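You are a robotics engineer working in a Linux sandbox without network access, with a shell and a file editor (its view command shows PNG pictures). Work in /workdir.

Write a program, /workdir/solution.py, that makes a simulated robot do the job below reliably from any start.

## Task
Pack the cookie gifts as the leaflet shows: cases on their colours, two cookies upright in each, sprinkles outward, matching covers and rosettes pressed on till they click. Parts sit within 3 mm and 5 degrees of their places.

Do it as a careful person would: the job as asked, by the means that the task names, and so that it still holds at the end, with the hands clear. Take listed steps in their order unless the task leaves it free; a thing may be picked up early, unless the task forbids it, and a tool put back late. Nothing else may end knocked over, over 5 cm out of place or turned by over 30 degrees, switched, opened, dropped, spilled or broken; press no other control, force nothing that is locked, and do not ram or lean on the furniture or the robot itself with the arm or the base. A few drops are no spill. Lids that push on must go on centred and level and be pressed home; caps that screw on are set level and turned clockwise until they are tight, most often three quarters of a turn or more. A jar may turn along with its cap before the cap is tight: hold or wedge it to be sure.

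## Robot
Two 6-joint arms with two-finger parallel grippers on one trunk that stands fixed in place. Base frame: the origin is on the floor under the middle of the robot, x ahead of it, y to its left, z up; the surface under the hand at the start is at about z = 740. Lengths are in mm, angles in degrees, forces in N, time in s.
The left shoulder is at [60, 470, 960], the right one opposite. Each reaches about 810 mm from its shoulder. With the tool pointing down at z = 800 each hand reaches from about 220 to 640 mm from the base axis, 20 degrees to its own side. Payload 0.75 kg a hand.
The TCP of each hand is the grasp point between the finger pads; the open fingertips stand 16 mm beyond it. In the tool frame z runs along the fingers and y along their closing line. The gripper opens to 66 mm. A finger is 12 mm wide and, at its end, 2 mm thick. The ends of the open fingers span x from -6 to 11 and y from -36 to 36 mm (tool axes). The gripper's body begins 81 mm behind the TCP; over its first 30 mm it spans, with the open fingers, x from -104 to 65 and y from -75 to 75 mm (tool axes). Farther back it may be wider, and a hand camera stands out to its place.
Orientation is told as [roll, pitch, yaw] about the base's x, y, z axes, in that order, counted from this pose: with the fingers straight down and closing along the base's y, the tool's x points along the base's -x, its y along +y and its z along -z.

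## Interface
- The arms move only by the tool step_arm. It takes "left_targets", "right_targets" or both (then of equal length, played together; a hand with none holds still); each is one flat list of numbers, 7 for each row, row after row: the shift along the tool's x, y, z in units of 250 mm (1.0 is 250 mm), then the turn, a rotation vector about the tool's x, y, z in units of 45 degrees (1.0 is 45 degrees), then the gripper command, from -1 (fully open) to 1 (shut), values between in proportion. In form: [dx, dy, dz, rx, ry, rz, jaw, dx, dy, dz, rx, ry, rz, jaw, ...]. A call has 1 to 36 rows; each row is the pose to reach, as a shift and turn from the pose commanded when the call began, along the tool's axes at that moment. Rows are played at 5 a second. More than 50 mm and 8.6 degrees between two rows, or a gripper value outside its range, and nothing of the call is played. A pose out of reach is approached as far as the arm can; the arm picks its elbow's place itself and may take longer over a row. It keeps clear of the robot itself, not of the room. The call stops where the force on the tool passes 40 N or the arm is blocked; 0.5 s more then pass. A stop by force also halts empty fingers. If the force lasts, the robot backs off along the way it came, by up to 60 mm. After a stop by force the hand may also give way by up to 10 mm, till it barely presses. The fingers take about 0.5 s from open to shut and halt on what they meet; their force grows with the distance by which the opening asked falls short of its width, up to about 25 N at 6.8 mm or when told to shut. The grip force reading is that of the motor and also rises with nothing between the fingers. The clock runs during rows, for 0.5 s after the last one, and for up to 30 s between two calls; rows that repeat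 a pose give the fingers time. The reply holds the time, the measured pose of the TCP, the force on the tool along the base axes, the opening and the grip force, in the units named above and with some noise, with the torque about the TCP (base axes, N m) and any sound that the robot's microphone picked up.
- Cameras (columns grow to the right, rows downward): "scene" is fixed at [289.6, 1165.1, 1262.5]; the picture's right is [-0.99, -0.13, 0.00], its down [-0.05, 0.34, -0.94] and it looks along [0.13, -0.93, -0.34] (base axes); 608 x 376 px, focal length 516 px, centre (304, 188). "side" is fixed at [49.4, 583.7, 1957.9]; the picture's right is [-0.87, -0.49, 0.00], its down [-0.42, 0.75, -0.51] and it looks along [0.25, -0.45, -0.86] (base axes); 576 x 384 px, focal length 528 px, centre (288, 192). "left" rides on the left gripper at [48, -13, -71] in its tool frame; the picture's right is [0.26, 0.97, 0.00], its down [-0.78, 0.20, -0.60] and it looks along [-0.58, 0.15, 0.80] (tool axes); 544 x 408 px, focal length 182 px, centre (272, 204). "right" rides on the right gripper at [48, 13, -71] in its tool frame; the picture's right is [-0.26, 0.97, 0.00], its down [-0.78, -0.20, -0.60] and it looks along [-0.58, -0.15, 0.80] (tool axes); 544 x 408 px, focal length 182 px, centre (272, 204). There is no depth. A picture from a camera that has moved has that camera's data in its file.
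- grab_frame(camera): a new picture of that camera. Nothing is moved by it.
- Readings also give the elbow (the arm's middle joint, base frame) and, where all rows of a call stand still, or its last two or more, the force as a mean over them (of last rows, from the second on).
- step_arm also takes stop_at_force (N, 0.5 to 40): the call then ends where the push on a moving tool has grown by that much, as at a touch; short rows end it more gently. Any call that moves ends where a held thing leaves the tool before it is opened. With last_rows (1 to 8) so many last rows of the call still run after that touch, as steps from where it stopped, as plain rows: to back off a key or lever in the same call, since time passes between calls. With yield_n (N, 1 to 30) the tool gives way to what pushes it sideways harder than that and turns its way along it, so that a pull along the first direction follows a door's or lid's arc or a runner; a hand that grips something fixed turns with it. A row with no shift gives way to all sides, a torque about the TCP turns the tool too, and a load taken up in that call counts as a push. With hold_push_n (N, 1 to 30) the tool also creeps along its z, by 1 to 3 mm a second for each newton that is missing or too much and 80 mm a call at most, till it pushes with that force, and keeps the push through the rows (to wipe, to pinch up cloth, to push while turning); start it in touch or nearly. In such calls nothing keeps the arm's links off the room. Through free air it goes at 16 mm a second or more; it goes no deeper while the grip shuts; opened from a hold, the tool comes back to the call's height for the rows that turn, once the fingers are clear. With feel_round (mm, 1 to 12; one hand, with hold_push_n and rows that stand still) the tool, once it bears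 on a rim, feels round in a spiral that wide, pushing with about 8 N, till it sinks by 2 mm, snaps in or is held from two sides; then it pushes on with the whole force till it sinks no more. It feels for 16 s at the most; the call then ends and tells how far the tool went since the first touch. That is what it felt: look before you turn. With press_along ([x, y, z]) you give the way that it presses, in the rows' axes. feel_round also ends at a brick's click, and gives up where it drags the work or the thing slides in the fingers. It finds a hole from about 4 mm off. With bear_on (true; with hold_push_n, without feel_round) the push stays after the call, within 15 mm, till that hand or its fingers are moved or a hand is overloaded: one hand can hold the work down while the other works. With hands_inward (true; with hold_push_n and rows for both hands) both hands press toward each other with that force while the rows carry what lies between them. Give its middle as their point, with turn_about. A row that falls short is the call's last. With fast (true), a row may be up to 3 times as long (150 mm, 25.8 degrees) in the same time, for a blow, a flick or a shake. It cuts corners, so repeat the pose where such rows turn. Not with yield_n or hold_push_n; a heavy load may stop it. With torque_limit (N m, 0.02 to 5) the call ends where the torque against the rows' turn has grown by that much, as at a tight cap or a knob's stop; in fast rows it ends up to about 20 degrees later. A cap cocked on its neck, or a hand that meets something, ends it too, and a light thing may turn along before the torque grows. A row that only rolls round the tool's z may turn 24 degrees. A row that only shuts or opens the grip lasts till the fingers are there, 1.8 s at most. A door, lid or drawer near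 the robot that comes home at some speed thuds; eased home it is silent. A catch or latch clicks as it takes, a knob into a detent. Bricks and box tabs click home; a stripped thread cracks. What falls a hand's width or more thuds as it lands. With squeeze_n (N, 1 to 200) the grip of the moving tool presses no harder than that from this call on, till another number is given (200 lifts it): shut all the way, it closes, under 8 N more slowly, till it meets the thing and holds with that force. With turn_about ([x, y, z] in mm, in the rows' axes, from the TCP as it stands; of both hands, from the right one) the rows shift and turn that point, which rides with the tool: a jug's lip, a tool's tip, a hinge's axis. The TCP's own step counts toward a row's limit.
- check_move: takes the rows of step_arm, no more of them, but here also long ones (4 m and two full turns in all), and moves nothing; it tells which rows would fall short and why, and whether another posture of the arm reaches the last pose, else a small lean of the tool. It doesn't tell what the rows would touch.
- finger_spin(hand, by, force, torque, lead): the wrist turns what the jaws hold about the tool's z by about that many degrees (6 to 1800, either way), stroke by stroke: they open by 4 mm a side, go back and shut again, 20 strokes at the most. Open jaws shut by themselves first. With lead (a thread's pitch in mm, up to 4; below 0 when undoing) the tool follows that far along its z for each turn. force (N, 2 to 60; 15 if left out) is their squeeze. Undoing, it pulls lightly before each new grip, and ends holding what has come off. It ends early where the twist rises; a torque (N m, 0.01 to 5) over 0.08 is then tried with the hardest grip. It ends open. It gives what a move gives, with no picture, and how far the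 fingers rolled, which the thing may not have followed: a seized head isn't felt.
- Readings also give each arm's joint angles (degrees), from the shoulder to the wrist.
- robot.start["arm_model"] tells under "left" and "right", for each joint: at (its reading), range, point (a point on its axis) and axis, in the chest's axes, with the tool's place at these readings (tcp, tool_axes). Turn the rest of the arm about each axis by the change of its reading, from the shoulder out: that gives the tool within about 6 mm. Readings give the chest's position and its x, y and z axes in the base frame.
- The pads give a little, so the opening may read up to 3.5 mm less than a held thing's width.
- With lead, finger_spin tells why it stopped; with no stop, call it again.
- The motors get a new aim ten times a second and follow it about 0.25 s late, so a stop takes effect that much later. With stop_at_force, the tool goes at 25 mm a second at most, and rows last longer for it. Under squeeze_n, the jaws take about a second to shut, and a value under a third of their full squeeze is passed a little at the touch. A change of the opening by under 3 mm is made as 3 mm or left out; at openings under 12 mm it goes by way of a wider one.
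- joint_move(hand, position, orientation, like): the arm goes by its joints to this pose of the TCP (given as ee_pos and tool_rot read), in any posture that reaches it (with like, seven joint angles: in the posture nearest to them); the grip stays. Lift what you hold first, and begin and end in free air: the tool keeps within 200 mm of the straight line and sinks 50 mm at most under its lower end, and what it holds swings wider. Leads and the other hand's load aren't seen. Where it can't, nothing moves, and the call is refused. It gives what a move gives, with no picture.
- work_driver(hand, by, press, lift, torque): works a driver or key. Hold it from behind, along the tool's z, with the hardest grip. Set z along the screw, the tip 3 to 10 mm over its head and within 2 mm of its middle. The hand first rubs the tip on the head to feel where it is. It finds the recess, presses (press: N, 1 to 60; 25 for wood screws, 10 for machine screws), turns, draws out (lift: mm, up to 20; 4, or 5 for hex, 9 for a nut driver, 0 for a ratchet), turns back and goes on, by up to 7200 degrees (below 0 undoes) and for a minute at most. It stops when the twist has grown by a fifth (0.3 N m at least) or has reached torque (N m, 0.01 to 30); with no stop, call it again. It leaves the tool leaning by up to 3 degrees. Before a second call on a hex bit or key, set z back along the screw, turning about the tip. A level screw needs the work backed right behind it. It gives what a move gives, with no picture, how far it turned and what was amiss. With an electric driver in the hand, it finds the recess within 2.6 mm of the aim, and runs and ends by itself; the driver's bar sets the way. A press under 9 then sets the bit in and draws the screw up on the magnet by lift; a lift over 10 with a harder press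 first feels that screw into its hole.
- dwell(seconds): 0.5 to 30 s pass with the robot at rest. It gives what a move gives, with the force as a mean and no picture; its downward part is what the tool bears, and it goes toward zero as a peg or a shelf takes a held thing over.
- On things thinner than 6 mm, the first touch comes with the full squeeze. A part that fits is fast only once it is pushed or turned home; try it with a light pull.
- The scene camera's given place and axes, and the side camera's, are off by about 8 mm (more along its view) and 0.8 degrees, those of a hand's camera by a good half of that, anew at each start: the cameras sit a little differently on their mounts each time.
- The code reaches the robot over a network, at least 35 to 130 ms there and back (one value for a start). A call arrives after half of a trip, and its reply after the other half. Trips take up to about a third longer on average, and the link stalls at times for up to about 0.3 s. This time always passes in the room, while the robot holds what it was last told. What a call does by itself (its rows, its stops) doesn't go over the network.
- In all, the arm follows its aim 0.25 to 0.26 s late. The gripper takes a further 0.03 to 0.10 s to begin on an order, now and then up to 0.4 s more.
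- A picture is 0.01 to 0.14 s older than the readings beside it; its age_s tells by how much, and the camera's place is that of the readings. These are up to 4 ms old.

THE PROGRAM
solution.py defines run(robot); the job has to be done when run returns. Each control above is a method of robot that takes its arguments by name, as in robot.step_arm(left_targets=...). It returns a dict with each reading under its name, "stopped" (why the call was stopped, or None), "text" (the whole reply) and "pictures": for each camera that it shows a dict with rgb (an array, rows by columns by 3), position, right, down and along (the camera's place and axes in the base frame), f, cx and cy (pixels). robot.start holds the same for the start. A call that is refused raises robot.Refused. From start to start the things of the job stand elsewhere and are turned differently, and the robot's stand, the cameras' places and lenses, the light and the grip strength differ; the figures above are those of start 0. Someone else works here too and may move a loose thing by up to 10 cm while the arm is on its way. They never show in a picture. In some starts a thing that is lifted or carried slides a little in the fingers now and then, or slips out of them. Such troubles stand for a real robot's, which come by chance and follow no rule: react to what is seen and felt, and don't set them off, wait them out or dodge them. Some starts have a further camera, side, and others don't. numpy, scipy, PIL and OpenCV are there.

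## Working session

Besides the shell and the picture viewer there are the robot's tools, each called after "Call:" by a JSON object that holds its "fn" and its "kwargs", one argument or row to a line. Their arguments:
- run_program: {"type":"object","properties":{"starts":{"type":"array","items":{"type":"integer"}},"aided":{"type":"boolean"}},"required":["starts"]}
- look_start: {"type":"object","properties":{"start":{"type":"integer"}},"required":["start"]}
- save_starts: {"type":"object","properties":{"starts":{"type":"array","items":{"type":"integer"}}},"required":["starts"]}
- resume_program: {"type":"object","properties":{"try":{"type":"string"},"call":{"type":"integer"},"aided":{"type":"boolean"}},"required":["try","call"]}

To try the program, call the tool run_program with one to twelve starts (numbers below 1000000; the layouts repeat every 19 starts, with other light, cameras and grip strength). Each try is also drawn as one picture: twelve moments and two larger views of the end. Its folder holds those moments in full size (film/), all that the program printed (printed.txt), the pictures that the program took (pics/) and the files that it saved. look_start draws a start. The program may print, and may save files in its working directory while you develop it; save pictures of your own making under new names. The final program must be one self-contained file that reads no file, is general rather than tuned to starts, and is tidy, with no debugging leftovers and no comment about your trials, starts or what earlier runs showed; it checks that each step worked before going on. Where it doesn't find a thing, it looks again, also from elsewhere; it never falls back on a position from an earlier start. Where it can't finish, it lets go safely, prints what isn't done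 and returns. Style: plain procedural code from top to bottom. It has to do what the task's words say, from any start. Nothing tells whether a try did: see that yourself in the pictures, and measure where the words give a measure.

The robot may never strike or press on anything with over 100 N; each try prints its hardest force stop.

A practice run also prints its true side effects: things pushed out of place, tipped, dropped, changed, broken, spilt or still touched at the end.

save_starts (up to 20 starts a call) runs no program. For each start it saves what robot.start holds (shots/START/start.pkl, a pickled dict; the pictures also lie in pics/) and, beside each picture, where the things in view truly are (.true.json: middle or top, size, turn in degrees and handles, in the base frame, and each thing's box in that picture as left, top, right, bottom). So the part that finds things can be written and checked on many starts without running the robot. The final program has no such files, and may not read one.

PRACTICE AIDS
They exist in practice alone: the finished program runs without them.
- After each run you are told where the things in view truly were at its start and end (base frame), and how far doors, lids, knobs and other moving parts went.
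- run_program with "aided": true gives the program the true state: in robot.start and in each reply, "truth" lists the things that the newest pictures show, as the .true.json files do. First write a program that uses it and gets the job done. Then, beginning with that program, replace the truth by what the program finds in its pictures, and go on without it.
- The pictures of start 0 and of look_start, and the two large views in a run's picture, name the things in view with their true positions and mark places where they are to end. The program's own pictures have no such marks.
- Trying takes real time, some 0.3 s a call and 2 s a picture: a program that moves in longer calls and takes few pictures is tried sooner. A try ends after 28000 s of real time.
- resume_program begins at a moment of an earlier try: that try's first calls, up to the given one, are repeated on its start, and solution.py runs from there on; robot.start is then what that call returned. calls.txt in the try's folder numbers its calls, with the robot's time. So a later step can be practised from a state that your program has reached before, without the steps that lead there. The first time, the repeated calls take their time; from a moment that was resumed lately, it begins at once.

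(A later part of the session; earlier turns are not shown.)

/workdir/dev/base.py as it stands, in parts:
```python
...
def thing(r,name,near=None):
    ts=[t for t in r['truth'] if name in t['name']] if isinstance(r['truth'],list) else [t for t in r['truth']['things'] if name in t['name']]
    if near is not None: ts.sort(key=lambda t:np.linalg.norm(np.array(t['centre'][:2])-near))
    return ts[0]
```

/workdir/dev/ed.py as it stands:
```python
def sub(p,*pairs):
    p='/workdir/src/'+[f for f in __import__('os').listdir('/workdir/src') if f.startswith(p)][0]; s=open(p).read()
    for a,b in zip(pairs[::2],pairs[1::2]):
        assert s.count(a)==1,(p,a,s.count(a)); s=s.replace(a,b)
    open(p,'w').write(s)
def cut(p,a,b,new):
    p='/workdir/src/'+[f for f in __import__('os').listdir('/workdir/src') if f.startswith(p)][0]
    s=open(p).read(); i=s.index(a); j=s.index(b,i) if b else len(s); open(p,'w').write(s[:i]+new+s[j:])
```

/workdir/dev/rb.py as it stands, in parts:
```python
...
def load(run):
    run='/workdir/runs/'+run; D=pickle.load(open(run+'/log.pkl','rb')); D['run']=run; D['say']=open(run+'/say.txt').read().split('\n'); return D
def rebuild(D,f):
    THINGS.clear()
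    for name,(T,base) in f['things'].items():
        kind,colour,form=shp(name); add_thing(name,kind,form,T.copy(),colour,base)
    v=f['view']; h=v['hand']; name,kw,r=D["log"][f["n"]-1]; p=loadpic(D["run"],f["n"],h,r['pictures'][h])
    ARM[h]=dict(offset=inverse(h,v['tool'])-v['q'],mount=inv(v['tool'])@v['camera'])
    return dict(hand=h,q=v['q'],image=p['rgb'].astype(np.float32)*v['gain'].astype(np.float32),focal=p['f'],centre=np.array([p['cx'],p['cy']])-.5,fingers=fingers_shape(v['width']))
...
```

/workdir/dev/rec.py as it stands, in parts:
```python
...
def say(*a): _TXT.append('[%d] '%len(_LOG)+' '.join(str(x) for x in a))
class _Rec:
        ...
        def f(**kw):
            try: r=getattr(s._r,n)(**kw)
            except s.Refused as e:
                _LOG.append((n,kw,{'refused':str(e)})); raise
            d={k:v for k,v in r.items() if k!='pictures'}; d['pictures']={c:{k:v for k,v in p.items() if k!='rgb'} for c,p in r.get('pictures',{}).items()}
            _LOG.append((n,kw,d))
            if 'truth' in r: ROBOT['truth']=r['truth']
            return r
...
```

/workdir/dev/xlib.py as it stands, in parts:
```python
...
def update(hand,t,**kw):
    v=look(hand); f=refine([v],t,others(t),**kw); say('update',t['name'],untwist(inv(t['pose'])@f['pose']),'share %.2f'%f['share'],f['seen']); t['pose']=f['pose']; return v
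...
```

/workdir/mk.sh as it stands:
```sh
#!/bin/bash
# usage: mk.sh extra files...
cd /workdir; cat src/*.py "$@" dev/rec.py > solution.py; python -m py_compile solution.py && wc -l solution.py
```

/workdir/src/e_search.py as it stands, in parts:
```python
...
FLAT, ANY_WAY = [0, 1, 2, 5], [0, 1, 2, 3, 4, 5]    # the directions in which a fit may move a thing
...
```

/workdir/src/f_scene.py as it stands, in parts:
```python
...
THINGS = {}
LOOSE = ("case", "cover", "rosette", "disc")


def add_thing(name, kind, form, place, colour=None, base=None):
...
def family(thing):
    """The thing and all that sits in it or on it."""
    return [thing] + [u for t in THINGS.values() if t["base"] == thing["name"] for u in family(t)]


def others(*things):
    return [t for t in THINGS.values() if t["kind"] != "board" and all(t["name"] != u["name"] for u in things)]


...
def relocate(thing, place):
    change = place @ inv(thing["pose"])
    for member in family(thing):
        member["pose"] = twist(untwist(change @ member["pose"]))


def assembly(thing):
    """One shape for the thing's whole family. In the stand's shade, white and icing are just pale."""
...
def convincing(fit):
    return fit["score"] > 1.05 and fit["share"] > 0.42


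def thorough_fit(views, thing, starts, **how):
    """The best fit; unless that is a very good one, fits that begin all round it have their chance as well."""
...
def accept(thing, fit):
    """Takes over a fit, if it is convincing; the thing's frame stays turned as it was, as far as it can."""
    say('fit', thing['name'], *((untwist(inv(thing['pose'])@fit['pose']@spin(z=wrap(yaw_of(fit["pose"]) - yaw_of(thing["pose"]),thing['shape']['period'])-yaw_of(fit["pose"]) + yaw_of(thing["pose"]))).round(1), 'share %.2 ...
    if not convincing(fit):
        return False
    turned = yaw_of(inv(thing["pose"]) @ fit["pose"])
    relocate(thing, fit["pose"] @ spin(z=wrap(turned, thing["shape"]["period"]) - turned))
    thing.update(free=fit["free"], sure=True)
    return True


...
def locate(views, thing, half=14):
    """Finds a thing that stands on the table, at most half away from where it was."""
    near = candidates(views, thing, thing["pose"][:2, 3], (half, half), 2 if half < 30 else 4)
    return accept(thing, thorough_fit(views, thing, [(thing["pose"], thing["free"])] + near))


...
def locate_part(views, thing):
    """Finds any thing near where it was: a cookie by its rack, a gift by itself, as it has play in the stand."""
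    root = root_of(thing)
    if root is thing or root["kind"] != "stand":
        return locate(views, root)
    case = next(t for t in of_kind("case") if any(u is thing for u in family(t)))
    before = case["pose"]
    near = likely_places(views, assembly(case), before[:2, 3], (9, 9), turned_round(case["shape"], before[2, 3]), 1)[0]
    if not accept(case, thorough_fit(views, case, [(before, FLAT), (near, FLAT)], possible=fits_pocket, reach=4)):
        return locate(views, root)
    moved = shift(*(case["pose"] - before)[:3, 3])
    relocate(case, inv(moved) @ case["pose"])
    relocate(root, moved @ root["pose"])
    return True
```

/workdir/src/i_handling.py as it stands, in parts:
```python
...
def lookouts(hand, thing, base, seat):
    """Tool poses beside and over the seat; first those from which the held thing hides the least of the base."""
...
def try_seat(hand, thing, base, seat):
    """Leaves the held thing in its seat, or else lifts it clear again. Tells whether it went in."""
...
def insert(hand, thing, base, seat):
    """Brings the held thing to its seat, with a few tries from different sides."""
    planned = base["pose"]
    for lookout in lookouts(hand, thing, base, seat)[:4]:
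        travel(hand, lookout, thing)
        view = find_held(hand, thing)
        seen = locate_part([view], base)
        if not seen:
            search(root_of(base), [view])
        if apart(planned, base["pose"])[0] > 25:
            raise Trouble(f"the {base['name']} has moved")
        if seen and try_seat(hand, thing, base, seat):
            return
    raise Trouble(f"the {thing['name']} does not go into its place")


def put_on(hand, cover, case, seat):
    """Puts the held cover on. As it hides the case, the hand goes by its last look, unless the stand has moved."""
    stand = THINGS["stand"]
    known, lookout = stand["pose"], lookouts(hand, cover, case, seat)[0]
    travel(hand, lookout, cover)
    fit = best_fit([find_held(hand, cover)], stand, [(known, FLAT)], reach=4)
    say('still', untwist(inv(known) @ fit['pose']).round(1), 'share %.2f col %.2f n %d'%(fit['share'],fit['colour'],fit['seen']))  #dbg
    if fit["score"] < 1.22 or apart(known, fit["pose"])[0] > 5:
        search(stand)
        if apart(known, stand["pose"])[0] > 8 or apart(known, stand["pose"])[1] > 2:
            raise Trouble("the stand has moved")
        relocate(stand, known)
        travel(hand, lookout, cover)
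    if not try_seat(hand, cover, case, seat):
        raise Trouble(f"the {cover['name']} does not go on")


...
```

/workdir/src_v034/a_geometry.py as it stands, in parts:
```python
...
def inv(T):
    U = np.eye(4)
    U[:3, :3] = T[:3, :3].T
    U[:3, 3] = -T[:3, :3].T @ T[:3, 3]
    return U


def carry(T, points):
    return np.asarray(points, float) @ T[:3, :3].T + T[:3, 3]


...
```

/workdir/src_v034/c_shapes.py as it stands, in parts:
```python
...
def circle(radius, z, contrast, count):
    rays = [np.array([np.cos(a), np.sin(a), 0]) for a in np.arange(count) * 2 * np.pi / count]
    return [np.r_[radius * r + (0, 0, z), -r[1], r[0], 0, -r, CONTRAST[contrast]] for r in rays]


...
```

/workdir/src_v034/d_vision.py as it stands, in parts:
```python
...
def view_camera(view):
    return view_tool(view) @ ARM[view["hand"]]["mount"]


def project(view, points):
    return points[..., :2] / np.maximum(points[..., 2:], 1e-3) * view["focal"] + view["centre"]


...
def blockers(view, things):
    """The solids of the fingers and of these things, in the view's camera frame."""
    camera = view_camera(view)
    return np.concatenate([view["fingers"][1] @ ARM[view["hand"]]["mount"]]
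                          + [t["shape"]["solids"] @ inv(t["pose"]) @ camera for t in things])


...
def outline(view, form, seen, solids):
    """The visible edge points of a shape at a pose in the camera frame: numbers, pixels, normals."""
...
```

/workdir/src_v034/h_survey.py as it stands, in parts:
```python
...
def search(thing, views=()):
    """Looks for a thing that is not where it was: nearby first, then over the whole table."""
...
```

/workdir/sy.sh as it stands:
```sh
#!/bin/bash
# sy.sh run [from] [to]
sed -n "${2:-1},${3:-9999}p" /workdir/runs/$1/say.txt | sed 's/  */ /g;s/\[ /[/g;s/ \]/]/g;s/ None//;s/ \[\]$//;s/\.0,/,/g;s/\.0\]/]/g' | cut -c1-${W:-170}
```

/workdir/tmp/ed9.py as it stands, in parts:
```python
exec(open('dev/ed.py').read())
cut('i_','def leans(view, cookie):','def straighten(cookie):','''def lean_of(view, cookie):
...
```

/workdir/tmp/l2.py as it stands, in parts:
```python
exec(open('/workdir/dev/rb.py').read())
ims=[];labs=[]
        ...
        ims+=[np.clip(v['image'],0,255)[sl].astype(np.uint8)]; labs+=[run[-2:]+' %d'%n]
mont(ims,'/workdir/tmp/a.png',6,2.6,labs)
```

```bash
cd /workdir; W=150 ./sy.sh 039_start61 | head -230
```

```text
[0] ===== 9 cover pink
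[0] DELIVER pink cover right lean 0 cost 0
[4] fit pink case [-1.2 0.4 2.9 -0. 0. 0.6] share 0.63 col 0.87 n 606 
[4] leans cookie 1 0.39 0.31
[4] leans cookie 3 0.45 0.59
[7] fit pink cover [0.2 -1.2 -1. 0. 0. -0.1] share 0.91 col 0.97 n 104 
[9] fit pink cover [-0.1 -0.2 -0.2 0. 0. -0.1] share 0.92 col 0.99 n 104 
[13] closed 48.0 14.9
[15] held [0.7 0.3 -0.4 -0.1 -0.2 -0.1] share 0.93 col 0.98 n 104 w 47.8
[16] lookouts 20 [316, 286, 269]
[18] held [0. 0.3 -0.1 -0.1 -0. -0.] share 0.93 col 0.98 n 104 w 47.8
[18] still [0.2 -0.7 0.6 0. 0. -0.1] share 0.51 col 0.91 n 505
[25] held [-0.1 0.3 -0.1 -0.1 0.1 -0.] share 0.88 col 0.99 n 104 w 50.0
[25] fit pink case [-0.1 0. -0. -0. 0. 0.] share 0.58 col 0.50 n 26 
[25] OFF [-0.6 0.4 12.6 0.5 0.1 -0.1] [-0.6 0.4 12.6 0.5 0.1 -0.1]
[27] press 4 [0.1 0. -0.2] 
[28] press 8 [0.2 0. -0.4] 
[29] press 12 [0.3 0. -0.5] 
[30] press 16 [0.2 -0.1 -0.6] 
[31] press 20 [0.7 -0.2 -1.4] snap
[35] PLACED pink cover [0.6 -0.7 -0.4 -0. -0.9 -0.6] share 0.91 col 0.91 n 94
[35] fit pink case [0.2 -0.7 -0.4 0. 0. -0.5] share 0.78 col 0.91 n 119 
[35] ===== 10 cover teal
[35] DELIVER teal cover right lean 24 cost 26
[38] fit teal case [-1. 0.3 2.1 0. 0. -0.8] share 0.71 col 0.89 n 584 
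[38] leans cookie 4 0.40 0.49
[38] leans cookie 5 0.40 0.50
[41] fit teal cover [-1. 2. 0.5 0. 0. 0.3] share 0.98 col 0.99 n 62 
[43] fit teal cover [-0.1 0.1 -0.3 0. 0. -0.1] share 0.94 col 0.99 n 62 
[46] closed 47.8 13.9
[48] held [0. 0.3 -0. -0.1 0. -0.1] share 0.95 col 0.99 n 62 w 47.8
[49] lookouts 13 [207, 154, 91]
[51] held [0. 0.3 -0. -0.1 0. -0.1] share 0.98 col 0.98 n 62 w 47.8
[51] still [0.2 0.1 -1.3 0. 0. 0.] share 0.73 col 0.87 n 397
[57] held [0. 0.3 0. -0.1 -0.1 -0.1] share 0.98 col 0.97 n 62 w 50.0
[57] fit teal case [0. 0. 0. 0. 0. 0.] share 0.00 col 0.00 n 0 BAD
[57] OFF [0.2 -0.3 12.7 0.5 0.4 0.3] [0.2 -0.3 12.7 0.5 0.4 0.3]
[59] press 4 [-1. 0.8 4.5] 
[60] press 8 [-0.9 1.1 4.3] 
[61] press 12 [-1.1 1.8 2.4] 
[62] press 16 [-1.3 1.8 1.9] 
[63] press 20 [-1.7 1.8 1.2] 
[64] press 24 [-2.3 1.4 -1.] 
[65] held [0.1 -0. 3.3 0. 0.3 0.] share 0.23 col 0.99 n 62 w 50.8
[65] fit teal case [0. 0. 0. 0. 0. 0.] share 0.00 col 0.00 n 0 BAD
[65] OFF [-1.8 -2.5 -0.9 0.9 0.9 1.1] [-1.8 -2.5 -0.9 0.9 0.9 1.1]
[65] NOT HOME
[66] TROUBLE the teal cover does not go on 
[68] held [-0. -0. 3.7 -0. 0.6 -0.] share 0.23 col 0.97 n 62 w 50.8
[73] fit teal cover [1.6 2.5 2. 0. 0. 0.1] share 1.00 col 0.99 n 62 
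[75] DELIVER teal cover left lean 8 cost 8
[79] fit teal case [1.5 -0.2 -2.9 0. 0. 1.4] share 0.70 col 0.87 n 590 
[79] leans cookie 4 0.36 0.41
[79] leans cookie 5 0.43 0.47
[82] fit teal cover [2.2 -0.6 -0. -0. -0. -0.2] share 0.98 col 0.98 n 62 
[84] fit teal cover [0. 0.1 -0.4 -0. 0. -0.] share 0.97 col 0.98 n 62 
[88] closed 48.0 14.7
[90] held [-0.1 0. 0.1 -0. 0.6 -0.] share 0.95 col 0.98 n 62 w 47.8
[91] lookouts 20 [294, 222, 200]
[93] held [0. 0. -0. -0. -0. -0.1] share 0.97 col 0.97 n 62 w 47.8
[93] still [-0.1 0.6 -1.3 -0. 0. -0.3] share 0.51 col 0.86 n 331
[101] held [-0. 0. 0. -0. 0. -0.] share 0.97 col 0.97 n 62 w 50.0
[101] fit teal case [0. 0. 0. 0. 0. 0.] share 0.00 col 0.00 n 0 BAD
[101] OFF [0.3 -0.6 13.2 -0. -0.1 0.3] [0.3 -0.6 13.2 -0. -0.1 0.3]
[104] held [-0. 0. -0. -0. 0. -0.] share 0.97 col 0.96 n 62 w 50.0
[104] fit teal case [0. 0. 0. 0. 0. 0.] share 0.00 col 0.00 n 0 BAD
[104] OFF [-0.3 -0.2 12.8 0.1 0.1 -0.1] [-0.3 -0.2 12.8 0.1 0.1 -0.1]
[106] press 4 [0.5 -0.6 1.1] 
[107] press 8 [0.6 -0.6 0.9] 
[108] press 12 [0.3 -0.5 -0.1] snap
[112] PLACED teal cover [-0.5 -0.2 0.7 -0.3 0.7 -0.2] share 1.00 col 0.98 n 62
[112] fit teal case [-0. 0.1 0.9 0. 0. -0.1] share 1.00 col 0.98 n 62 
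[112] ===== 11 cover red
[112] FETCH red cover right cost 72 lean 20 [525.48 -294.56] -60
[116] fit red cover [0.8 1. -0.4 -0.3 -0.4 -0.1] share 0.87 col 0.99 n 136 
[118] fit red cover [0.2 0.5 0.4 0. 0.3 0.2] share 0.83 col 0.99 n 136 
[130] TROUBLE the fingers missed the red cover snap
[141] fallen flat 1.85 any 0.00 tilt 7 [669. -300. 746.]
[141] fit red cover [1.1 -3.8 -2.3 -0.8 -0.1 -0.1] share 0.86 col 0.99 n 366 
[141] FETCH red cover right cost 75 lean 26 [525.71 -314.56] 0
[144] fit red cover [-0.1 0.6 2. 0.8 -1. -0.3] share 0.85 col 0.99 n 136 
[146] fit red cover [-0.4 -0.3 0.7 -0.6 0.4 0.2] share 0.82 col 0.99 n 136 
[154] closed 56.8 14.4
[156] held [-0.8 -0. -1.4 -0. 0.2 0.1] share 0.18 col 0.61 n 104 w 55.0
[158] TROUBLE stopped in row 9 (right hand): the held thing left the tool; the commanded pose is now the measured one 
[158] DROPPED red cover [563.54 -297.01 774.47]
[169] fallen flat 1.80 any 0.00 tilt 6 [564. -297. 774.]
[169] fit red cover [36.6 2.4 -29.3 -5. 2.8 -15.2] share 0.82 col 0.98 n 334 
[169] DELIVER red cover right lean 0 cost 6
[172] fit red case [-2.2 0.7 -0.7 -0. 0. -0.2] share 0.62 col 0.75 n 595 
[172] leans cookie 2 3.54 0.53
[172] leans cookie 6 0.41 0.30
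[172] STRAIGHTEN cookie 2 left lean 0
[177] fit red case [0.9 -1.3 -2.9 0. 0. -0.3] share 0.71 col 0.66 n 567 
[179] fit red case [0.1 0.5 1.1 0. 0. -0.1] share 0.64 col 0.69 n 508 
[186] closed 7.6 14.8
[192] fit red case [-1.1 1.2 1.7 0. -0. 0.9] share 0.67 col 0.87 n 607 
[192] leans cookie 2 0.58 0.36
[192] leans cookie 6 0.56 0.30
[195] fit red cover [0.6 -0.1 1.7 0. 0. -0.] share 0.79 col 0.99 n 104 
[197] fit red cover [-0.2 0.2 -0.4 0. 0. -0.] share 0.85 col 0.99 n 104 
[202] closed 47.8 14.4
[204] held [0.2 -0.2 -0.3 0. 0.2 0.1] share 0.85 col 0.95 n 104 w 47.8
[205] lookouts 13 [169, 95, 53]
[207] held [0. -0.2 -0. 0. -0.1 0.2] share 0.79 col 0.99 n 104 w 47.8
[207] still [-0.3 0.3 0.1 -0. -0. -0.3] share 0.52 col 0.90 n 280
[214] held [-0.3 -0.2 0.1 0. 0.4 0.1] share 0.86 col 0.99 n 104 w 50.0
[214] fit red case [-0. 0. -0. -0. 0. -0.] share 0.69 col 0.88 n 26 
[214] OFF [-0.5 0.7 14.2 0.2 0. 0.] [-0.5 0.7 14.2 0.2 0. 0.]
[217] held [-0.2 -0.2 0.2 0. 0.2 0.2] share 0.88 col 0.99 n 104 w 50.0
[217] fit red case [-0. 0. -0. 0. 0. -0.] share 0.65 col 0.82 n 26 
[217] OFF [-0.2 0.4 12.7 0.1 0.1 0.] [-0.2 0.4 12.7 0.1 0.1 0.]
[219] press 4 [1.1 0.9 1.6] 
[220] press 8 [1. 0.3 0.5] snap
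[224] PLACED red cover [-0.9 0.1 0.8 -1.2 1.3 0.3] share 0.86 col 0.99 n 99
[224] fit red case [-0. 1.1 1.2 0. 0. 0.1] share 0.85 col 0.99 n 120 
[224] ===== 12 rosette pink
[224] DELIVER rosette 1 left lean 20 cost 22
[227] fit rosette 1 [-12.7 -10.6 1.7 0. 0. -1.5] share 0.87 col 0.93 n 78 
[227] TROUBLE the rosette 1 has moved snap
[231] DELIVER rosette 3 left lean 20 cost 22
[234] fit rosette 3 [1.9 1. -1.6 0. 0. 1.2] share 0.85 col 0.87 n 78 
[236] fit rosette 3 [0.3 0. -1.2 0. 0. 2.4] share 0.83 col 0.83 n 82 
[240] closed 32.6 20.0
[242] held [-0.5 -0.2 0.8 0.1 -0.1 -0.] share 0.64 col 0.81 n 70 w 32.6
[243] lookouts 8 [83, 57, 51]
[246] held [-0.2 -0.3 -0.3 0.1 0.1 -0.1] share 0.68 col 0.78 n 65 w 32.6
[246] fit pink case [-3.2 2.7 -0.2 0. 0. 0.] share 0.57 col 0.46 n 119 BAD
[246] fit stand [-0.9 1.3 -0.6 0. 0. 0.] share 0.46 col 0.60 n 252 
[253] held [0.2 -0.1 0.8 0.1 0. 0.1] share 0.66 col 0.76 n 70 w 32.6
[253] fit pink case [-0. -0. 0. 0. -0. -0.] share 0.07 col 0.62 n 28 BAD
[253] OFF [0.6 0.3 9.9 0.4 0.1 0.1] [0.6 0.3 9.9 0.4 0.1 0.1]
[255] press 4 [1.2 -1.8 3.4] 
[256] press 8 [1.2 -1.7 3.4] 
[257] press 12 [1. -1.5 3.3] 
[258] press 16 [1. -1.5 2.9] 
[259] press 20 [1.2 -1.6 2.7] 
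[260] press 24 [1. -1.2 2.7] 
[261] press 28 [1.2 -1.6 2.3] 
[262] held [0. 0.1 0.5 0. 0.1 -0.1] share 0.60 col 0.67 n 70 w 32.6
[262] fit pink case [0. 0. 0. -0. 0. 0.] share 0.07 col 0.68 n 27 BAD
[262] OFF [2.3 -0.1 2.9 0.3 -0.6 0.2] [2.3 -0.1 2.9 0.3 -0.6 0.2]
[266] PLACED rosette 3 [0.3 -0. -0. -0.4 0.3 -2.] share 0.44 col 0.84 n 78
[266] fit pink case [-2.6 -3.6 0.8 0. 0. -1.9] share 0.62 col 0.80 n 117 
[273] press 4 [0.6 1.9 3.2] 
[274] press 8 [-0.7 1.5 4.1] 
[275] press 12 [-0.7 1.4 3.] 
[276] press 16 [-0.8 1.6 2.8] 
[277] press 20 [-0.7 1.4 2.7] 
[278] press 24 [-0.6 1.4 2.5] 
[279] press 28 [-0.5 1. 2.3] 
[280] press 32 [-0.6 1. 2.3] 
[281] TROUBLE the rosette 3 does not click 
[291] fallen flat 0.68 any 1.69 tilt 9 [353. -89. 828.]
[291] fit rosette 3 [-2.4 0.9 1. -7.9 5.2 -1.1] share 0.81 col 0.89 n 234 
[291] FETCH rosette 3 right cost 0 lean 0 [344.32 -196.67] -48
[294] fit rosette 3 [-0.1 -1. 0.2 -4.4 -0.7 -0.6] share 0.83 col 0.90 n 78 
[296] fit rosette 3 [-0.1 0.1 1.1 -0.1 -0.6 0.6] share 0.77 col 0.91 n 82 
[299] closed 31.8 20.5
[301] held [-0.6 -0.1 0. 0.1 -0.1 -0.] share 0.66 col 0.97 n 64 w 31.8
[303] TROUBLE stopped in row 8 (right hand): the held thing left the tool; the commanded pose is now the measured one thud
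[303] DROPPED rosette 3 [344.61 -198.65 822.51]
[314] fallen flat 1.59 any 0.00 tilt 0 [345. -199. 823.]
[314] fit rosette 3 [-1.8 3.1 -73.2 0.2 0.4 -1.] share 0.82 col 0.77 n 234 
[314] DELIVER rosette 2 left lean 20 cost 26
[318] fit rosette 2 [1.4 -0.6 -1.4 0. 0. -3.3] share 0.82 col 0.76 n 78 
[320] fit rosette 2 [0.2 -0. -0.1 0. 0. 0.4] share 0.83 col 0.82 n 78 
[326] closed 31.8 20.3
[328] held [0.2 0.1 0.1 -0. 0. 0.1] share 0.91 col 0.82 n 64 w 31.8
[329] lookouts 4 [86, 51, 38]
[331] held [0. -0.3 -2.7 0.1 0. 0.] share 0.70 col 0.75 n 66 w 31.8
[331] fit pink case [-1.5 4.5 0.9 0. 0. 1.2] share 0.41 col 0.49 n 119 BAD
[331] fit stand [2.5 4. -0.3 -0. 0. 0.2] share 0.53 col 0.64 n 243 
[335] held [0.2 0.1 0.2 -0.1 0. -0.1] share 0.86 col 0.74 n 66 w 31.8
[335] fit pink case [0. 0.1 0. -0. 0. -0.] share 0.38 col 0.78 n 26 BAD
[335] OFF [-0.3 0.1 11.1 -0. 0.2 0.1] [-0.3 0.1 11.1 -0. 0.2 0.1]
[337] press 4 [-0.8 -1.5 0.] 
[338] press 8 [-1. -1.3 -0.4] 
[339] press 12 [-0.7 -1.3 -0.6] 
[340] press 16 [-1.2 -1.1 -1.7] snap
[344] PLACED rosette 2 [1.3 -0.8 -0.5 0.3 0.1 -0.8] share 0.94 col 0.75 n 78
[344] fit pink case [-1.3 0.9 0.1 -0. 0. 1.6] share 0.81 col 0.85 n 118 
[344] ===== 13 rosette teal
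[344] DELIVER rosette 1 left lean 0 cost 0
[347] fit rosette 1 [12.5 3.9 -0.3 6.9 27.6 -8.9] share 0.15 col 0.40 n 82 BAD
[347] fit rosette 1 [-43.7 -35.9 -1.9 0. 0. -2.7] share 0.59 col 0.77 n 82 
[347] TROUBLE the rosette 1 has moved snap
[349] DELIVER rosette 1 left lean 0 cost 0
[352] fit rosette 1 [-0.7 -0.3 -0.5 0. 0. 3.1] share 0.91 col 0.94 n 78 
[354] fit rosette 1 [-0.2 0.5 2.2 0. 0. -2.8] share 0.79 col 0.90 n 86 
[358] closed 31.8 20.0
[360] held [0.5 -0.3 0.3 0. -0. 0.1] share 0.70 col 0.92 n 64 w 31.8
[361] lookouts 20 [104, 104, 87]
[363] held [0.2 -0. -0. -0.1 -0.1 0.1] share 0.89 col 0.83 n 62 w 31.8
[363] fit teal case [-0.4 0.6 -1.7 0. 0. -0.3] share 0.64 col 0.98 n 126 
[369] held [0. 0. 0. -0. -0. 0.] share 0.84 col 0.87 n 62 w 31.8
[369] fit teal case [0.1 0.1 0. 0. 0. -0.] share 0.57 col 0.80 n 92 
[369] OFF [0.3 0.1 9.9 -0.5 -0.4 0.1] [0.2 0.1 9.9 -0.5 -0.4 0.1]
[371] press 4 [1.5 -0.3 1.3] 
[372] press 8 [1.4 -0.3 1.3] 
[373] press 12 [1.2 -0.1 1.2] 
[374] press 16 [1. 0. 1.1] 
[375] press 20 [0.6 0. -0.1] snap
[379] PLACED rosette 1 [0.4 0.4 0.8 -0.9 -0.3 0.2] share 0.88 col 0.84 n 78
[379] fit teal case [0.1 0.8 0.5 0. 0. 0.] share 0.82 col 0.91 n 173 
[379] ===== 14 rosette red
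[379] DELIVER rosette 3 right lean 0 cost 0
[383] fit rosette 3 [0.5 1.1 -1.2 -0. -0. 0.7] share 0.94 col 0.86 n 78 
[385] fit rosette 3 [-0.2 -0. 0.6 -0. -0. 1.3] share 0.73 col 0.89 n 78 
[388] closed 31.8 20.1
[390] held [0.3 0. -0.1 -0. 0. -0.1] share 0.78 col 0.77 n 64 w 31.8
[391] lookouts 13 [122, 112, 93]
[393] held [-0. -0.1 -0.9 0.1 0. -0.] share 0.68 col 0.75 n 62 w 31.8
[393] fit red case [-1.6 1.9 1.2 0. 0. -0.2] share 0.73 col 0.81 n 139 
[400] held [0.8 0.2 -2. -0. 0.1 0.1] share 0.75 col 0.80 n 64 w 31.8
[400] fit red case [-0. 0. -0. 0. -0. 0.] share 0.62 col 0.82 n 64 
[400] OFF [2.4 -0.9 5.8 -0.1 -0.4 0.2] [2.4 -0.9 5.8 -0.1 -0.4 0.2]
[406] held [0.2 -0.1 -0.3 0.1 0. 0.] share 0.74 col 0.80 n 65 w 31.8
[406] fit red case [0. 0. 0. 0. 0. -0.] share 0.77 col 0.82 n 82 
[406] OFF [-0.3 0.6 9.6 0.2 0.2 -0.1] [-0.3 0.6 9.6 0.2 0.2 -0.1]
[408] press 4 [0.5 0.8 0.2] 
[409] press 8 [0.5 0.7 0.2] 
[410] press 12 [0.6 1. 0.4] 
[411] press 16 [0.7 0.3 -0.9] snap
[415] PLACED rosette 3 [0.2 -0.2 -0.6 -0.2 0.7 0.4] share 0.82 col 0.91 n 78
[415] fit red case [0.5 0.1 0.2 -0. -0. -0.] share 0.77 col 0.92 n 168 
```

```bash
cd /workdir; cat tmp/l2.py; cat > tmp/l6.py <<'EOF'
exec(open('/workdir/dev/rb.py').read())
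tiles=[]
for a in sys.argv[1:]:
    run,ns=a.split(':'); D=load(run)
    for n in map(int,ns.split(',')):
        fs=[f for f in D['fits'] if f['n']==n and not f['held']]; f=fs[0]; v=rebuild(D,f); t=THINGS[f['name']]
        best=max([g for g in fs if g['name']==f['name']],key=lambda g:g['score'])
        eye=inv(view_camera(v)); c=project(v,carry(eye@t['pose'],(0,0,45))); S=4; h=100
        M=np.array([[S,0,-S*(c[0]-h)],[0,S,-S*(c[1]-h)]]); im=cv2.warpAffine(np.clip(v['image'],0,255).astype(np.uint8),M,(2*h*S,2*h*S),flags=cv2.INTER_CUBIC)
        form=assembly(t)
        for T,col in ((t['pose'],(0,255,255)),(best['pose'],(0,0,255))):
            ids,px,_=outline(v,form,eye@T,blockers(v,others(*family(t))))
            for p in px: cv2.circle(im,tuple(int(q) for q in M@np.r_[p,1]),1,col,-1)
        cv2.putText(im,'%s %d %s %.2f'%(run,n,f['name'],best['score']),(4,16),0,.55,(255,255,0),2); tiles.append(im)
while len(tiles)%2: tiles.append(tiles[0]*0)
cv2.imwrite('tmp/a.png',np.vstack([np.hstack(tiles[i:i+2]) for i in range(0,len(tiles),2)])[:,:,::-1])
EOF
python tmp/l6.py 039_start61:246,331,266,38
```

```text
exec(open('/workdir/dev/rb.py').read())
ims=[];labs=[]
for a in sys.argv[1:]:
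    run,ns=a.split(':'); D=load(run)
    for n in map(int,ns.split(',')):
        n=max(f['n'] for f in D['fits'] if f['n']<=n and 'case' in f['name']); f=[f for f in D['fits'] if f['n']==n and 'case' in f['name']][0]; v=rebuild(D,f)
        c=project(v,carry(inv(view_camera(v))@f['pose'],(0,0,30))).astype(int); sl=np.s_[max(c[1]-58,0):c[1]+58,c[0]-46:c[0]+46]
        ims+=[np.clip(v['image'],0,255)[sl].astype(np.uint8)]; labs+=[run[-2:]+' %d'%n]
mont(ims,'/workdir/tmp/a.png',6,2.6,labs)
```

View /workdir/tmp/a.png

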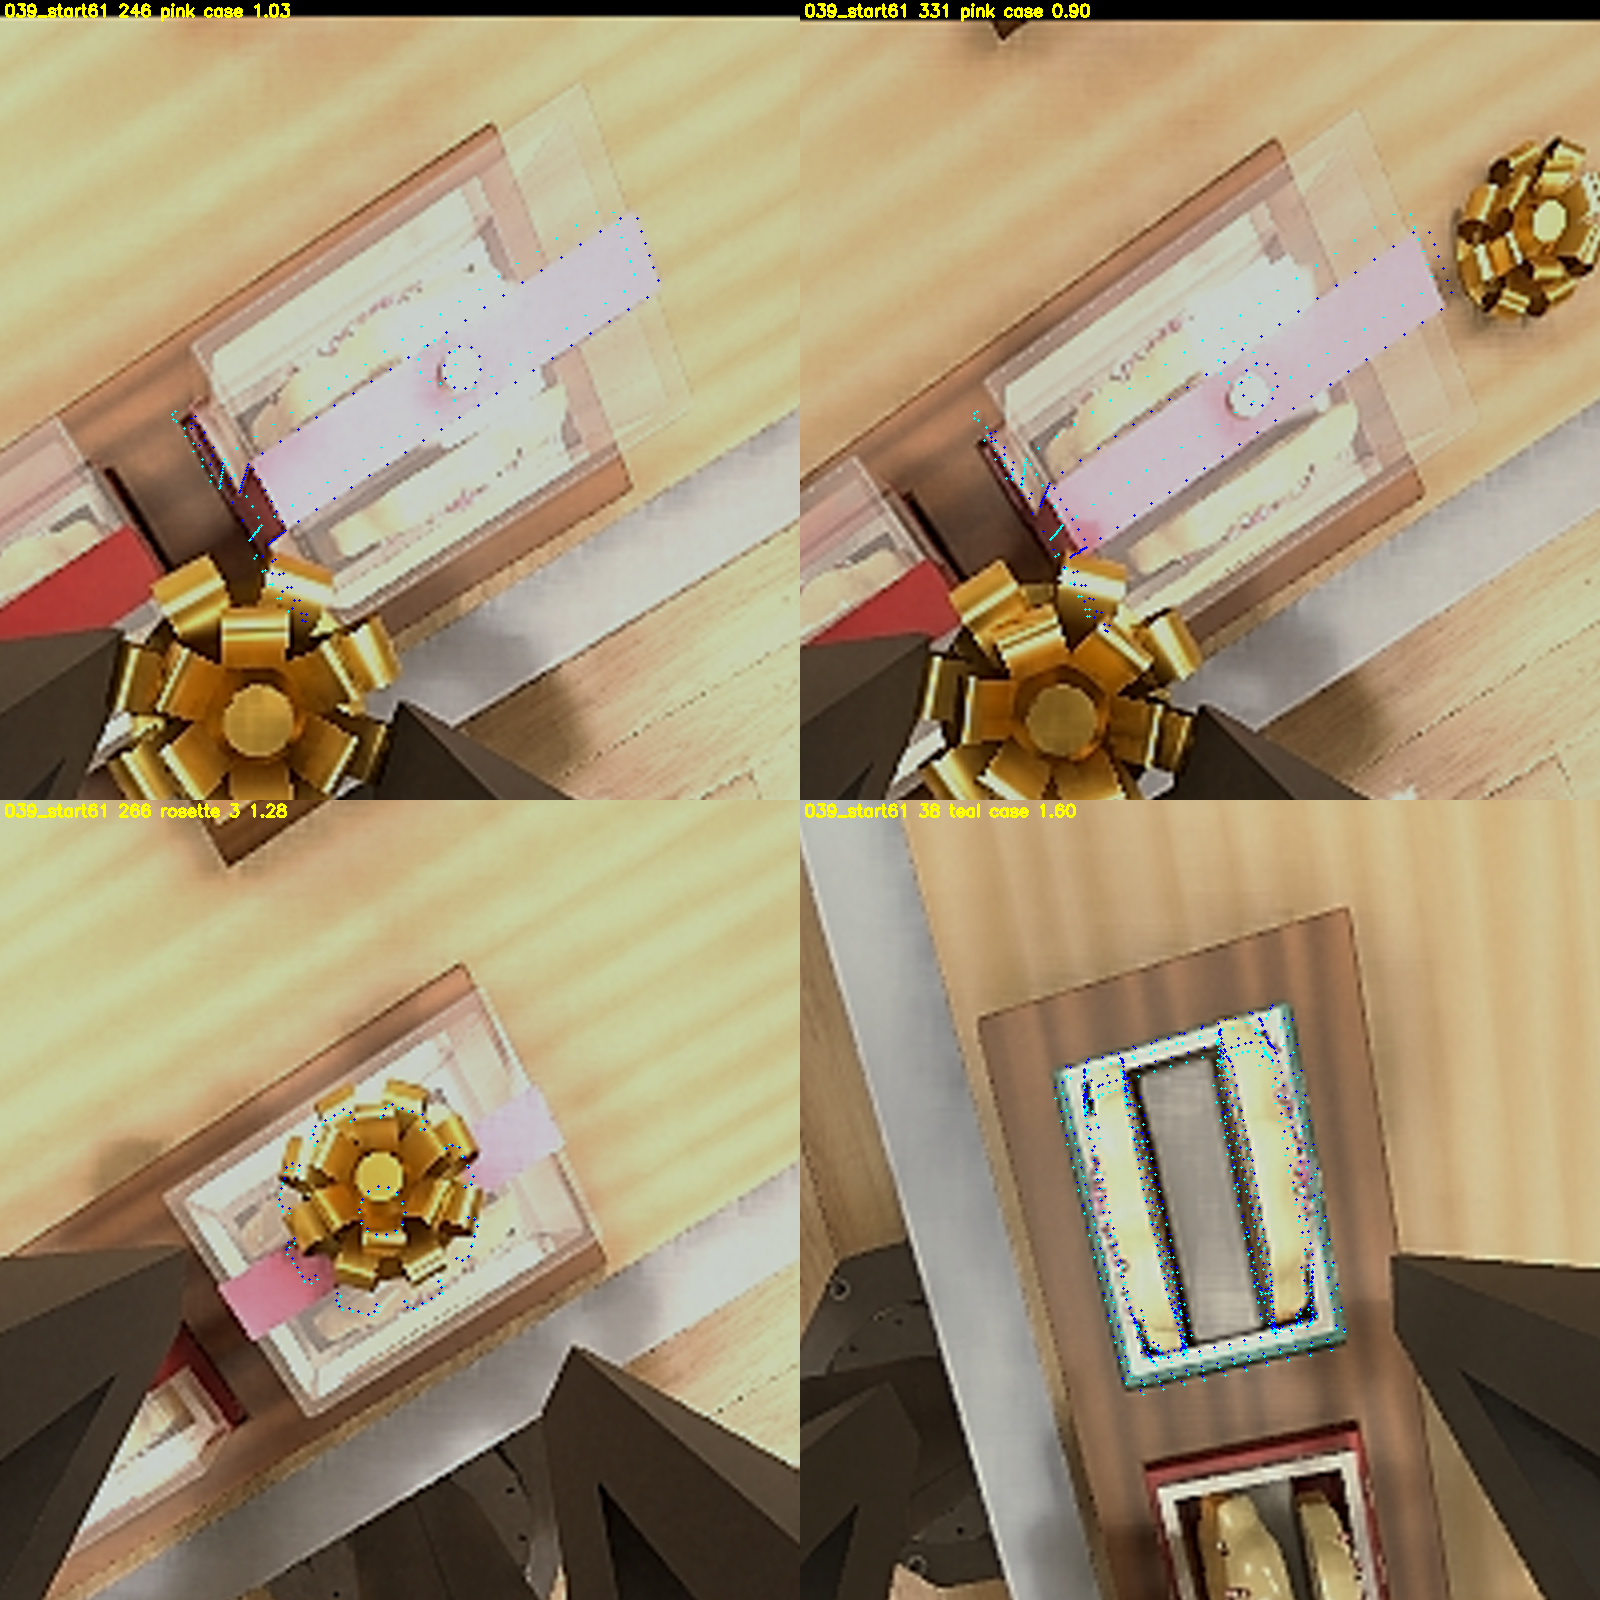

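```bash
cd /workdir; cat > tmp/g1.py <<'EOF'
import glob,re
for p in sorted(glob.glob('runs/0[234]*/say.txt')):
    L=open(p).read().split('\n'); stage=''; out=[]
    for i,l in enumerate(L):
        if '=====' in l: stage=l
        if 'rosette' in stage and 'lookouts' in l:
            for m in L[i+1:i+4]:
                x=re.search(r'fit (\w+) case .*share (\S+) col (\S+)',m)
                if x: out.append('%s@%s %s/%s%s'%(x[1][0],m.split(']')[0][1:],x[2][1:],x[3][1:],'!' if float(x[2])+float(x[3])<1.3 else '')); break
    if out: print(p[5:-8],*out)
EOF
python tmp/g1.py
```

```text
021_start8 r@59 .63/.98
022_start19 p@417 .64/.99 t@450 .68/.98 r@476 .64/.98
022_start20 p@509 .66/.98 t@546 .72/.92 r@593 .67/.98
022_start21 p@509 .72/.99 t@544 .65/.99 r@573 .65/.99
022_start22 p@513 .65/.94 p@603 .59/.97 p@687 .66/.98 p@794 .71/.92 p@897 .69/.96 p@983 .63/.96
022_start23 p@447 .71/.99 t@478 .74/.99 r@507 .68/.99
022_start29 p@457 .83/.99 t@486 .63/.90 r@515 .67/.99
023_start22 p@14 .64/.96 t@53 .75/.99 r@109 .32/.75!
025_start25 p@430 .77/.99 t@461 .71/.99 r@496 .67/.98
025_start26 p@868 .57/.98 t@898 .71/.99 r@928 .76/.99 r@970 .76/.99
025_start27 p@464 .73/.98 t@493 .73/.99 r@530 .48/.88
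025_start28 p@484 .73/.99 t@514 .67/.99 r@543 .57/.74
025_start31 p@469 .55/.97 t@497 .72/.99 r@529 .69/.98
025_start32 p@460 .72/.98 t@488 .80/.98 r@529 .66/.97
025_start33 p@457 .34/.84! t@485 .75/.98 t@516 .66/.98 r@547 .61/.99
025_start34 p@509 .73/.98 t@538 .86/.99 r@585 .74/.98
025_start35 p@444 .75/.98 t@477 .71/.99 r@506 .68/.98
025_start36 p@472 .60/.79 t@507 .83/.98 r@542 .75/.98
025_start37 p@454 .71/.99 t@490 .68/.99 r@518 .51/.92
026_start0 p@429 .74/.98 t@487 .71/.98 r@523 .81/.99
026_start1 p@482 .71/.96 t@510 .50/.84 r@586 .61/.98 r@613 .55/.98
026_start2 p@504 .74/.98
026_start3 r@489 .65/.98
026_start4 t@417 .61/.99
026_start5 p@421 .65/.98
026_start6 p@387 .63/.97 t@430 .73/.99 r@459 .66/.99
026_start7 r@587 .58/.85
027_start2 p@1305 .52/.80
027_start6 p@711 .69/.98 t@743 .75/.99
029_start0 p@481 .62/.99 t@533 .82/.97 r@562 .53/.98
029_start29 p@588 .66/.99
029_start3 t@569 .64/.99 t@653 .62/.99 r@744 .52/.98
029_start34 p@616 .44/.42! t@707 .62/.98 r@734 .62/.82
029_start5 p@436 .69/.83
029_start6 p@362 .58/.97 r@406 .80/.97
035_start57 p@502 .68/.98 t@528 .75/.98 t@560 .80/.90 r@600 .53/.73!
035_start58 p@589 .67/.93 t@618 .87/.99 r@665 .85/.98
035_start59 p@487 .74/.98 t@518 .73/.95 r@550 .61/.92
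035_start60 p@658 .65/.77 t@686 .75/.98 r@732 .54/.81
035_start61 p@569 .57/.54! t@597 .63/.99 r@637 .74/.99
035_start62 p@489 .47/.76! t@518 .77/.99 r@566 .29/.73!
035_start63 p@566 .49/.75! t@596 .79/.95 r@633 .58/.99
035_start64 p@570 .54/.93 t@600 .64/.99 r@635 .56/.80
039_start61 p@246 .57/.46! p@331 .41/.49! t@363 .64/.98 r@393 .73/.81
040_start58 p@114 .69/.81 t@140 .88/.97 r@188 .82/.98
041_start64 p@130 .55/.84 t@159 .72/.99 r@189 .85/.99
```

```bash
cd /workdir; for r in 040_start58 041_start64; do W=120 ./sy.sh $r | grep -E 'DELIVER|still|OFF|press|leans|PLACED|TROUBLE' | awk '/press/{printf "%s", " |" $3 ":" $(NF>6?6:NF) " " (NF>6?$7:""); p=1; next} {if(p)print ""; p=0; print}' ; done
```

```text
[0] DELIVER pink cover right lean 0 cost 1
[4] leans cookie 1 0.48 0.51
[4] leans cookie 3 0.32 0.47
[17] still [-0.3 -0.5 -0.7 0. 0. -0.3] share 0.69 col 0.94 n 657
[24] OFF [-0.7 0.7 10.3 -0. -0. -0.2] [-0.7 0.7 10.4 -0. -0. -0.2]
[29] OFF [0.1 -0.2 13.7 0.1 -0.1 0.1] [0.1 -0.2 13.8 0.1 -0.1 0.1]
 |4:1.]  |8:0.7]  |12:-0.3] snap
[37] PLACED pink cover [0.1 0.1 0.8 0.2 -1.1 0.2] share 0.76 col 0.99 n 104
[37] DELIVER teal cover right lean 24 cost 29
[40] leans cookie 4 0.38 0.51
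[40] leans cookie 6 0.44 0.53
[53] still [-0.7 0.8 0.1 0. 0. -0.3] share 0.64 col 0.91 n 350
[60] OFF [1. -0.9 13.7 -0.5 -0.4 -0.1] [1. -0.9 13.7 -0.5 -0.4 -0.1]
[65] OFF [0. 0.4 13.6 -0.1 -0.1 -0.1] [0. 0.4 13.6 -0.1 -0.1 -0.1]
 |4:1.6]  |8:0.8] snap
[72] PLACED teal cover [-0.6 0.8 1.5 0.1 0.1 0.] share 1.00 col 0.96 n 62
[72] DELIVER red cover right lean 8 cost 14
[75] leans cookie 2 0.40 0.38
[75] leans cookie 5 0.46 0.34
[88] still [-0.2 -0.6 -1.5 0. -0. 0.6] share 0.70 col 0.87 n 351
[94] OFF [0.3 0. 12. 0.1 -0.2 0.1] [0.2 0.1 12. 0.1 -0.2 0.1]
 |4:-0.1] snap
[100] PLACED red cover [0.2 0.1 0.1 0.1 -0.4 -0.2] share 0.93 col 0.99 n 104
[100] DELIVER rosette 2 left lean 20 cost 24
[118] OFF [0.1 -0.1 8.6 -0.3 -0.1 0.2] [0. -0.1 8.6 -0.3 -0.1 0.2]
 |4:0.8]  |8:0.1]  |12:0.3]  |16:-0.8] snap
[127] PLACED rosette 2 [0.7 1.4 0.1 0. -0.5 0.1] share 0.88 col 0.69 n 78
[127] DELIVER rosette 1 left lean 0 cost 0
[144] OFF [-0.1 0.1 8.8 0. -0.2 -0.2] [-0.2 0.1 8.8 0. -0.2 -0.2]
 |4:-0.]  |8:-0.2]  |12:-0.4]  |16:-1.2] snap
[153] PLACED rosette 1 [0.3 0.4 -0.5 -0.8 -0.8 -0.4] share 0.94 col 0.82 n 78
[173] DELIVER rosette 3 left lean 0 cost 0
[192] OFF [0.2 -0.4 7.3 -0.5 0.1 0.3] [0.4 -0.6 7.3 -0.5 0.1 0.3]
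 |4:1.6]  |8:1.5]  |12:1.5]  |16:0.2] snap
[201] PLACED rosette 3 [0.4 0.3 0.3 -0.7 -0.3 -0.3] share 0.88 col 0.81 n 78
[0] DELIVER pink cover right lean 24 cost 25
[4] leans cookie 4 0.46 0.46
[4] leans cookie 6 0.30 0.40
[17] still [-1.4 0.7 -0. -0. -0. 0.] share 0.56 col 0.85 n 466
[24] OFF [0.6 -1. 14.7 -0.2 0.1 -0.1] [0.6 -1. 14.7 -0.2 0.1 -0.1]
[27] OFF [-0.2 0.1 11.3 -0.1 0. -0.1] [-0.2 0.1 11.3 -0.1 0. -0.1]
 |4:2.4]  |8:2.1]  |12:1.2] snap
[35] PLACED pink cover [0.5 -0.1 2. 0.5 0. -0.2] share 0.92 col 0.98 n 62
[35] DELIVER teal cover right lean 0 cost 0
[38] leans cookie 1 0.42 0.35
[38] leans cookie 3 0.35 0.46
[52] still [-0.2 -0.1 -2.5 -0. -0. 0.1] share 0.58 col 0.89 n 388
[59] OFF [-0.9 -1. 12.4 -0.3 0.4 0.2] [-1. -1. 12.4 -0.3 0.4 0.2]
[65] OFF [-0.7 0. 13.4 -0.1 0.1 0.3] [-0.8 0. 13.4 -0.1 0.1 0.3]
[71] OFF [-1.4 0.7 12.1 0.1 0.3 -0.1] [-1.5 0.7 12.1 0.1 0.3 -0.1]
[77] OFF [-0.1 1.1 12.3 0. 0.1 -0.4] [-0.1 1.1 12.3 0. 0.1 -0.4]
 |4:-1.1]  |8:-1.6]  |12:-1.5]  |16:-1.7]  |20:-2.8] snap
[87] PLACED teal cover [1.5 -0.3 -0.6 -0.3 -0.2 -0.6] share 0.80 col 0.99 n 104
[87] DELIVER red cover right lean 16 cost 20
[90] leans cookie 2 0.35 0.40
[90] leans cookie 5 0.45 0.35
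[103] still [-0.2 0.2 -0.6 -0. 0. -0.3] share 0.55 col 0.78 n 276
[108] OFF [-0.4 -0.3 12.4 -0.2 0.3 -0.1] [-0.4 -0.3 12.4 -0.2 0.3 -0.1]
 |4:1.7]  |8:1.5]  |12:0.6] snap
[116] PLACED red cover [0.9 -0.3 0.6 -0.3 -0.8 -0.2] share 0.90 col 0.98 n 62
[116] DELIVER rosette 2 left lean 0 cost 0
[134] OFF [0.5 -0.2 8.8 -0.1 -0.4 -0.2] [0.4 -0.3 8.8 -0.1 -0.4 -0.2]
 |4:-2.3]  |8:-2.5]  |12:-2.7]  |16:-2.9]  |20:-3.9] snap
[144] PLACED rosette 2 [-1.2 0.3 -1.4 0.2 -0.4 0.7] share 0.94 col 0.79 n 78
[144] DELIVER rosette 1 left lean 20 cost 23
[165] OFF [-0.3 -0.1 9.4 -0.1 -0.2 -0.1] [-0.4 -0.1 9.4 -0.1 -0.2 -0.1]
 |4:0.2]  |8:0.1]  |12:-0.4]  |16:-0.8]  |20:-1.8] snap
[175] PLACED rosette 1 [-0.1 -0.3 0.1 -0. -0. -0.2] share 0.81 col 0.78 n 86
[175] DELIVER rosette 3 left lean 0 cost 0
[193] OFF [-0.4 -0. 8.2 -0.1 0.1 0.2] [-0.3 0. 8.2 -0.1 0.1 0.2]
 |4:1.4]  |8:1.3]  |12:1.1]  |16:0.2] snap
[202] PLACED rosette 3 [-0. -0. 0.9 -0.3 -0.5 0.3] share 0.90 col 0.81 n 78
```

```bash
cd /workdir; cat > tmp/g2.py <<'EOF'
import glob,re,collections,numpy as np
S=collections.defaultdict(list)
for p in sorted(glob.glob('runs/03[3-9]*/say.txt')):
    L=open(p).read().split('\n'); stage=''
    for i,l in enumerate(L):
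        if 'DELIVER' in l: stage=[k for k in ('case','cookie','cover','rosette') if k in l][0]
        if 'lookouts' in l:
            for m in L[i+1:i+4]:
                x=re.search(r'fit .*share (\S+) col (\S+)',m)
                if x: S[stage].append(float(x[1])+float(x[2])); break
for k,v in S.items(): print(k,len(v),np.percentile(v,[0,5,10,25,50,90]).round(2))
EOF
python tmp/g2.py
```

```text
case 46 [1.58 1.62 1.64 1.68 1.8  1.92]
cookie 97 [1.12 1.24 1.32 1.39 1.57 1.8 ]
cover 31 [0.93 1.   1.01 1.22 1.28 1.43]
rosette 29 [0.9  1.02 1.09 1.35 1.6  1.74]
```

```bash
cd /workdir; cat > tmp/ed10.py <<'EOF'
exec(open('dev/ed.py').read())
sub('f_','''LOOSE = ("case", "cover", "rosette", "disc")
''','''LOOSE = ("case", "cover", "rosette", "disc")
FAIR, CLEAR = 1.05, 1.24                            # scores of a fit that is believed, and of one beyond doubt
''')
sub('f_','return fit["score"] > 1.05 and','return fit["score"] > FAIR and')
sub('f_','''    """Takes over a fit, if it is convincing; the thing's frame stays turned as it was, as far as it can."""''','''    """Takes over a convincing fit and returns its score, else 0. The thing's frame turns as little as it can."""''')
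sub('f_','''    if not convincing(fit):
        return False
    turned''','''    if not convincing(fit):
        return 0
    turned''')
sub('f_','''    thing.update(free=fit["free"], sure=True)
    return True
''','''    thing.update(free=fit["free"], sure=True)
    return fit["score"]
''')
sub('f_','''    if not accept(case, thorough_fit(views, case, [(before, FLAT), (near, FLAT)], possible=fits_pocket, reach=4)):
        return locate(views, root)
''','''    score = accept(case, thorough_fit(views, case, [(before, FLAT), (near, FLAT)], possible=fits_pocket, reach=4))
    if not score:
        return min(locate(views, root), FAIR)
''')
sub('f_','''    relocate(root, moved @ root["pose"])
    return True
''','''    relocate(root, moved @ root["pose"])
    return score
''')
sub('i_','''    """Brings the held thing to its seat, with a few tries from different sides."""''','''    """Brings the held thing to its seat, with a few tries from different sides; at first it waits for a clear view."""''')
sub('i_','''    for lookout in lookouts(hand, thing, base, seat)[:4]:
''','''    for lookout, least in zip(itertools.cycle(lookouts(hand, thing, base, seat)), (CLEAR, CLEAR, 0, 0, 0)):
''')
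sub('i_','''        if seen and try_seat(''','''        if seen > least and try_seat(''')
sub('i_','fit["score"] < 1.22 or','fit["score"] < CLEAR or')
EOF
python tmp/ed10.py; ./mk.sh; cp -r src src_v042
```

```text
2202 solution.py
```

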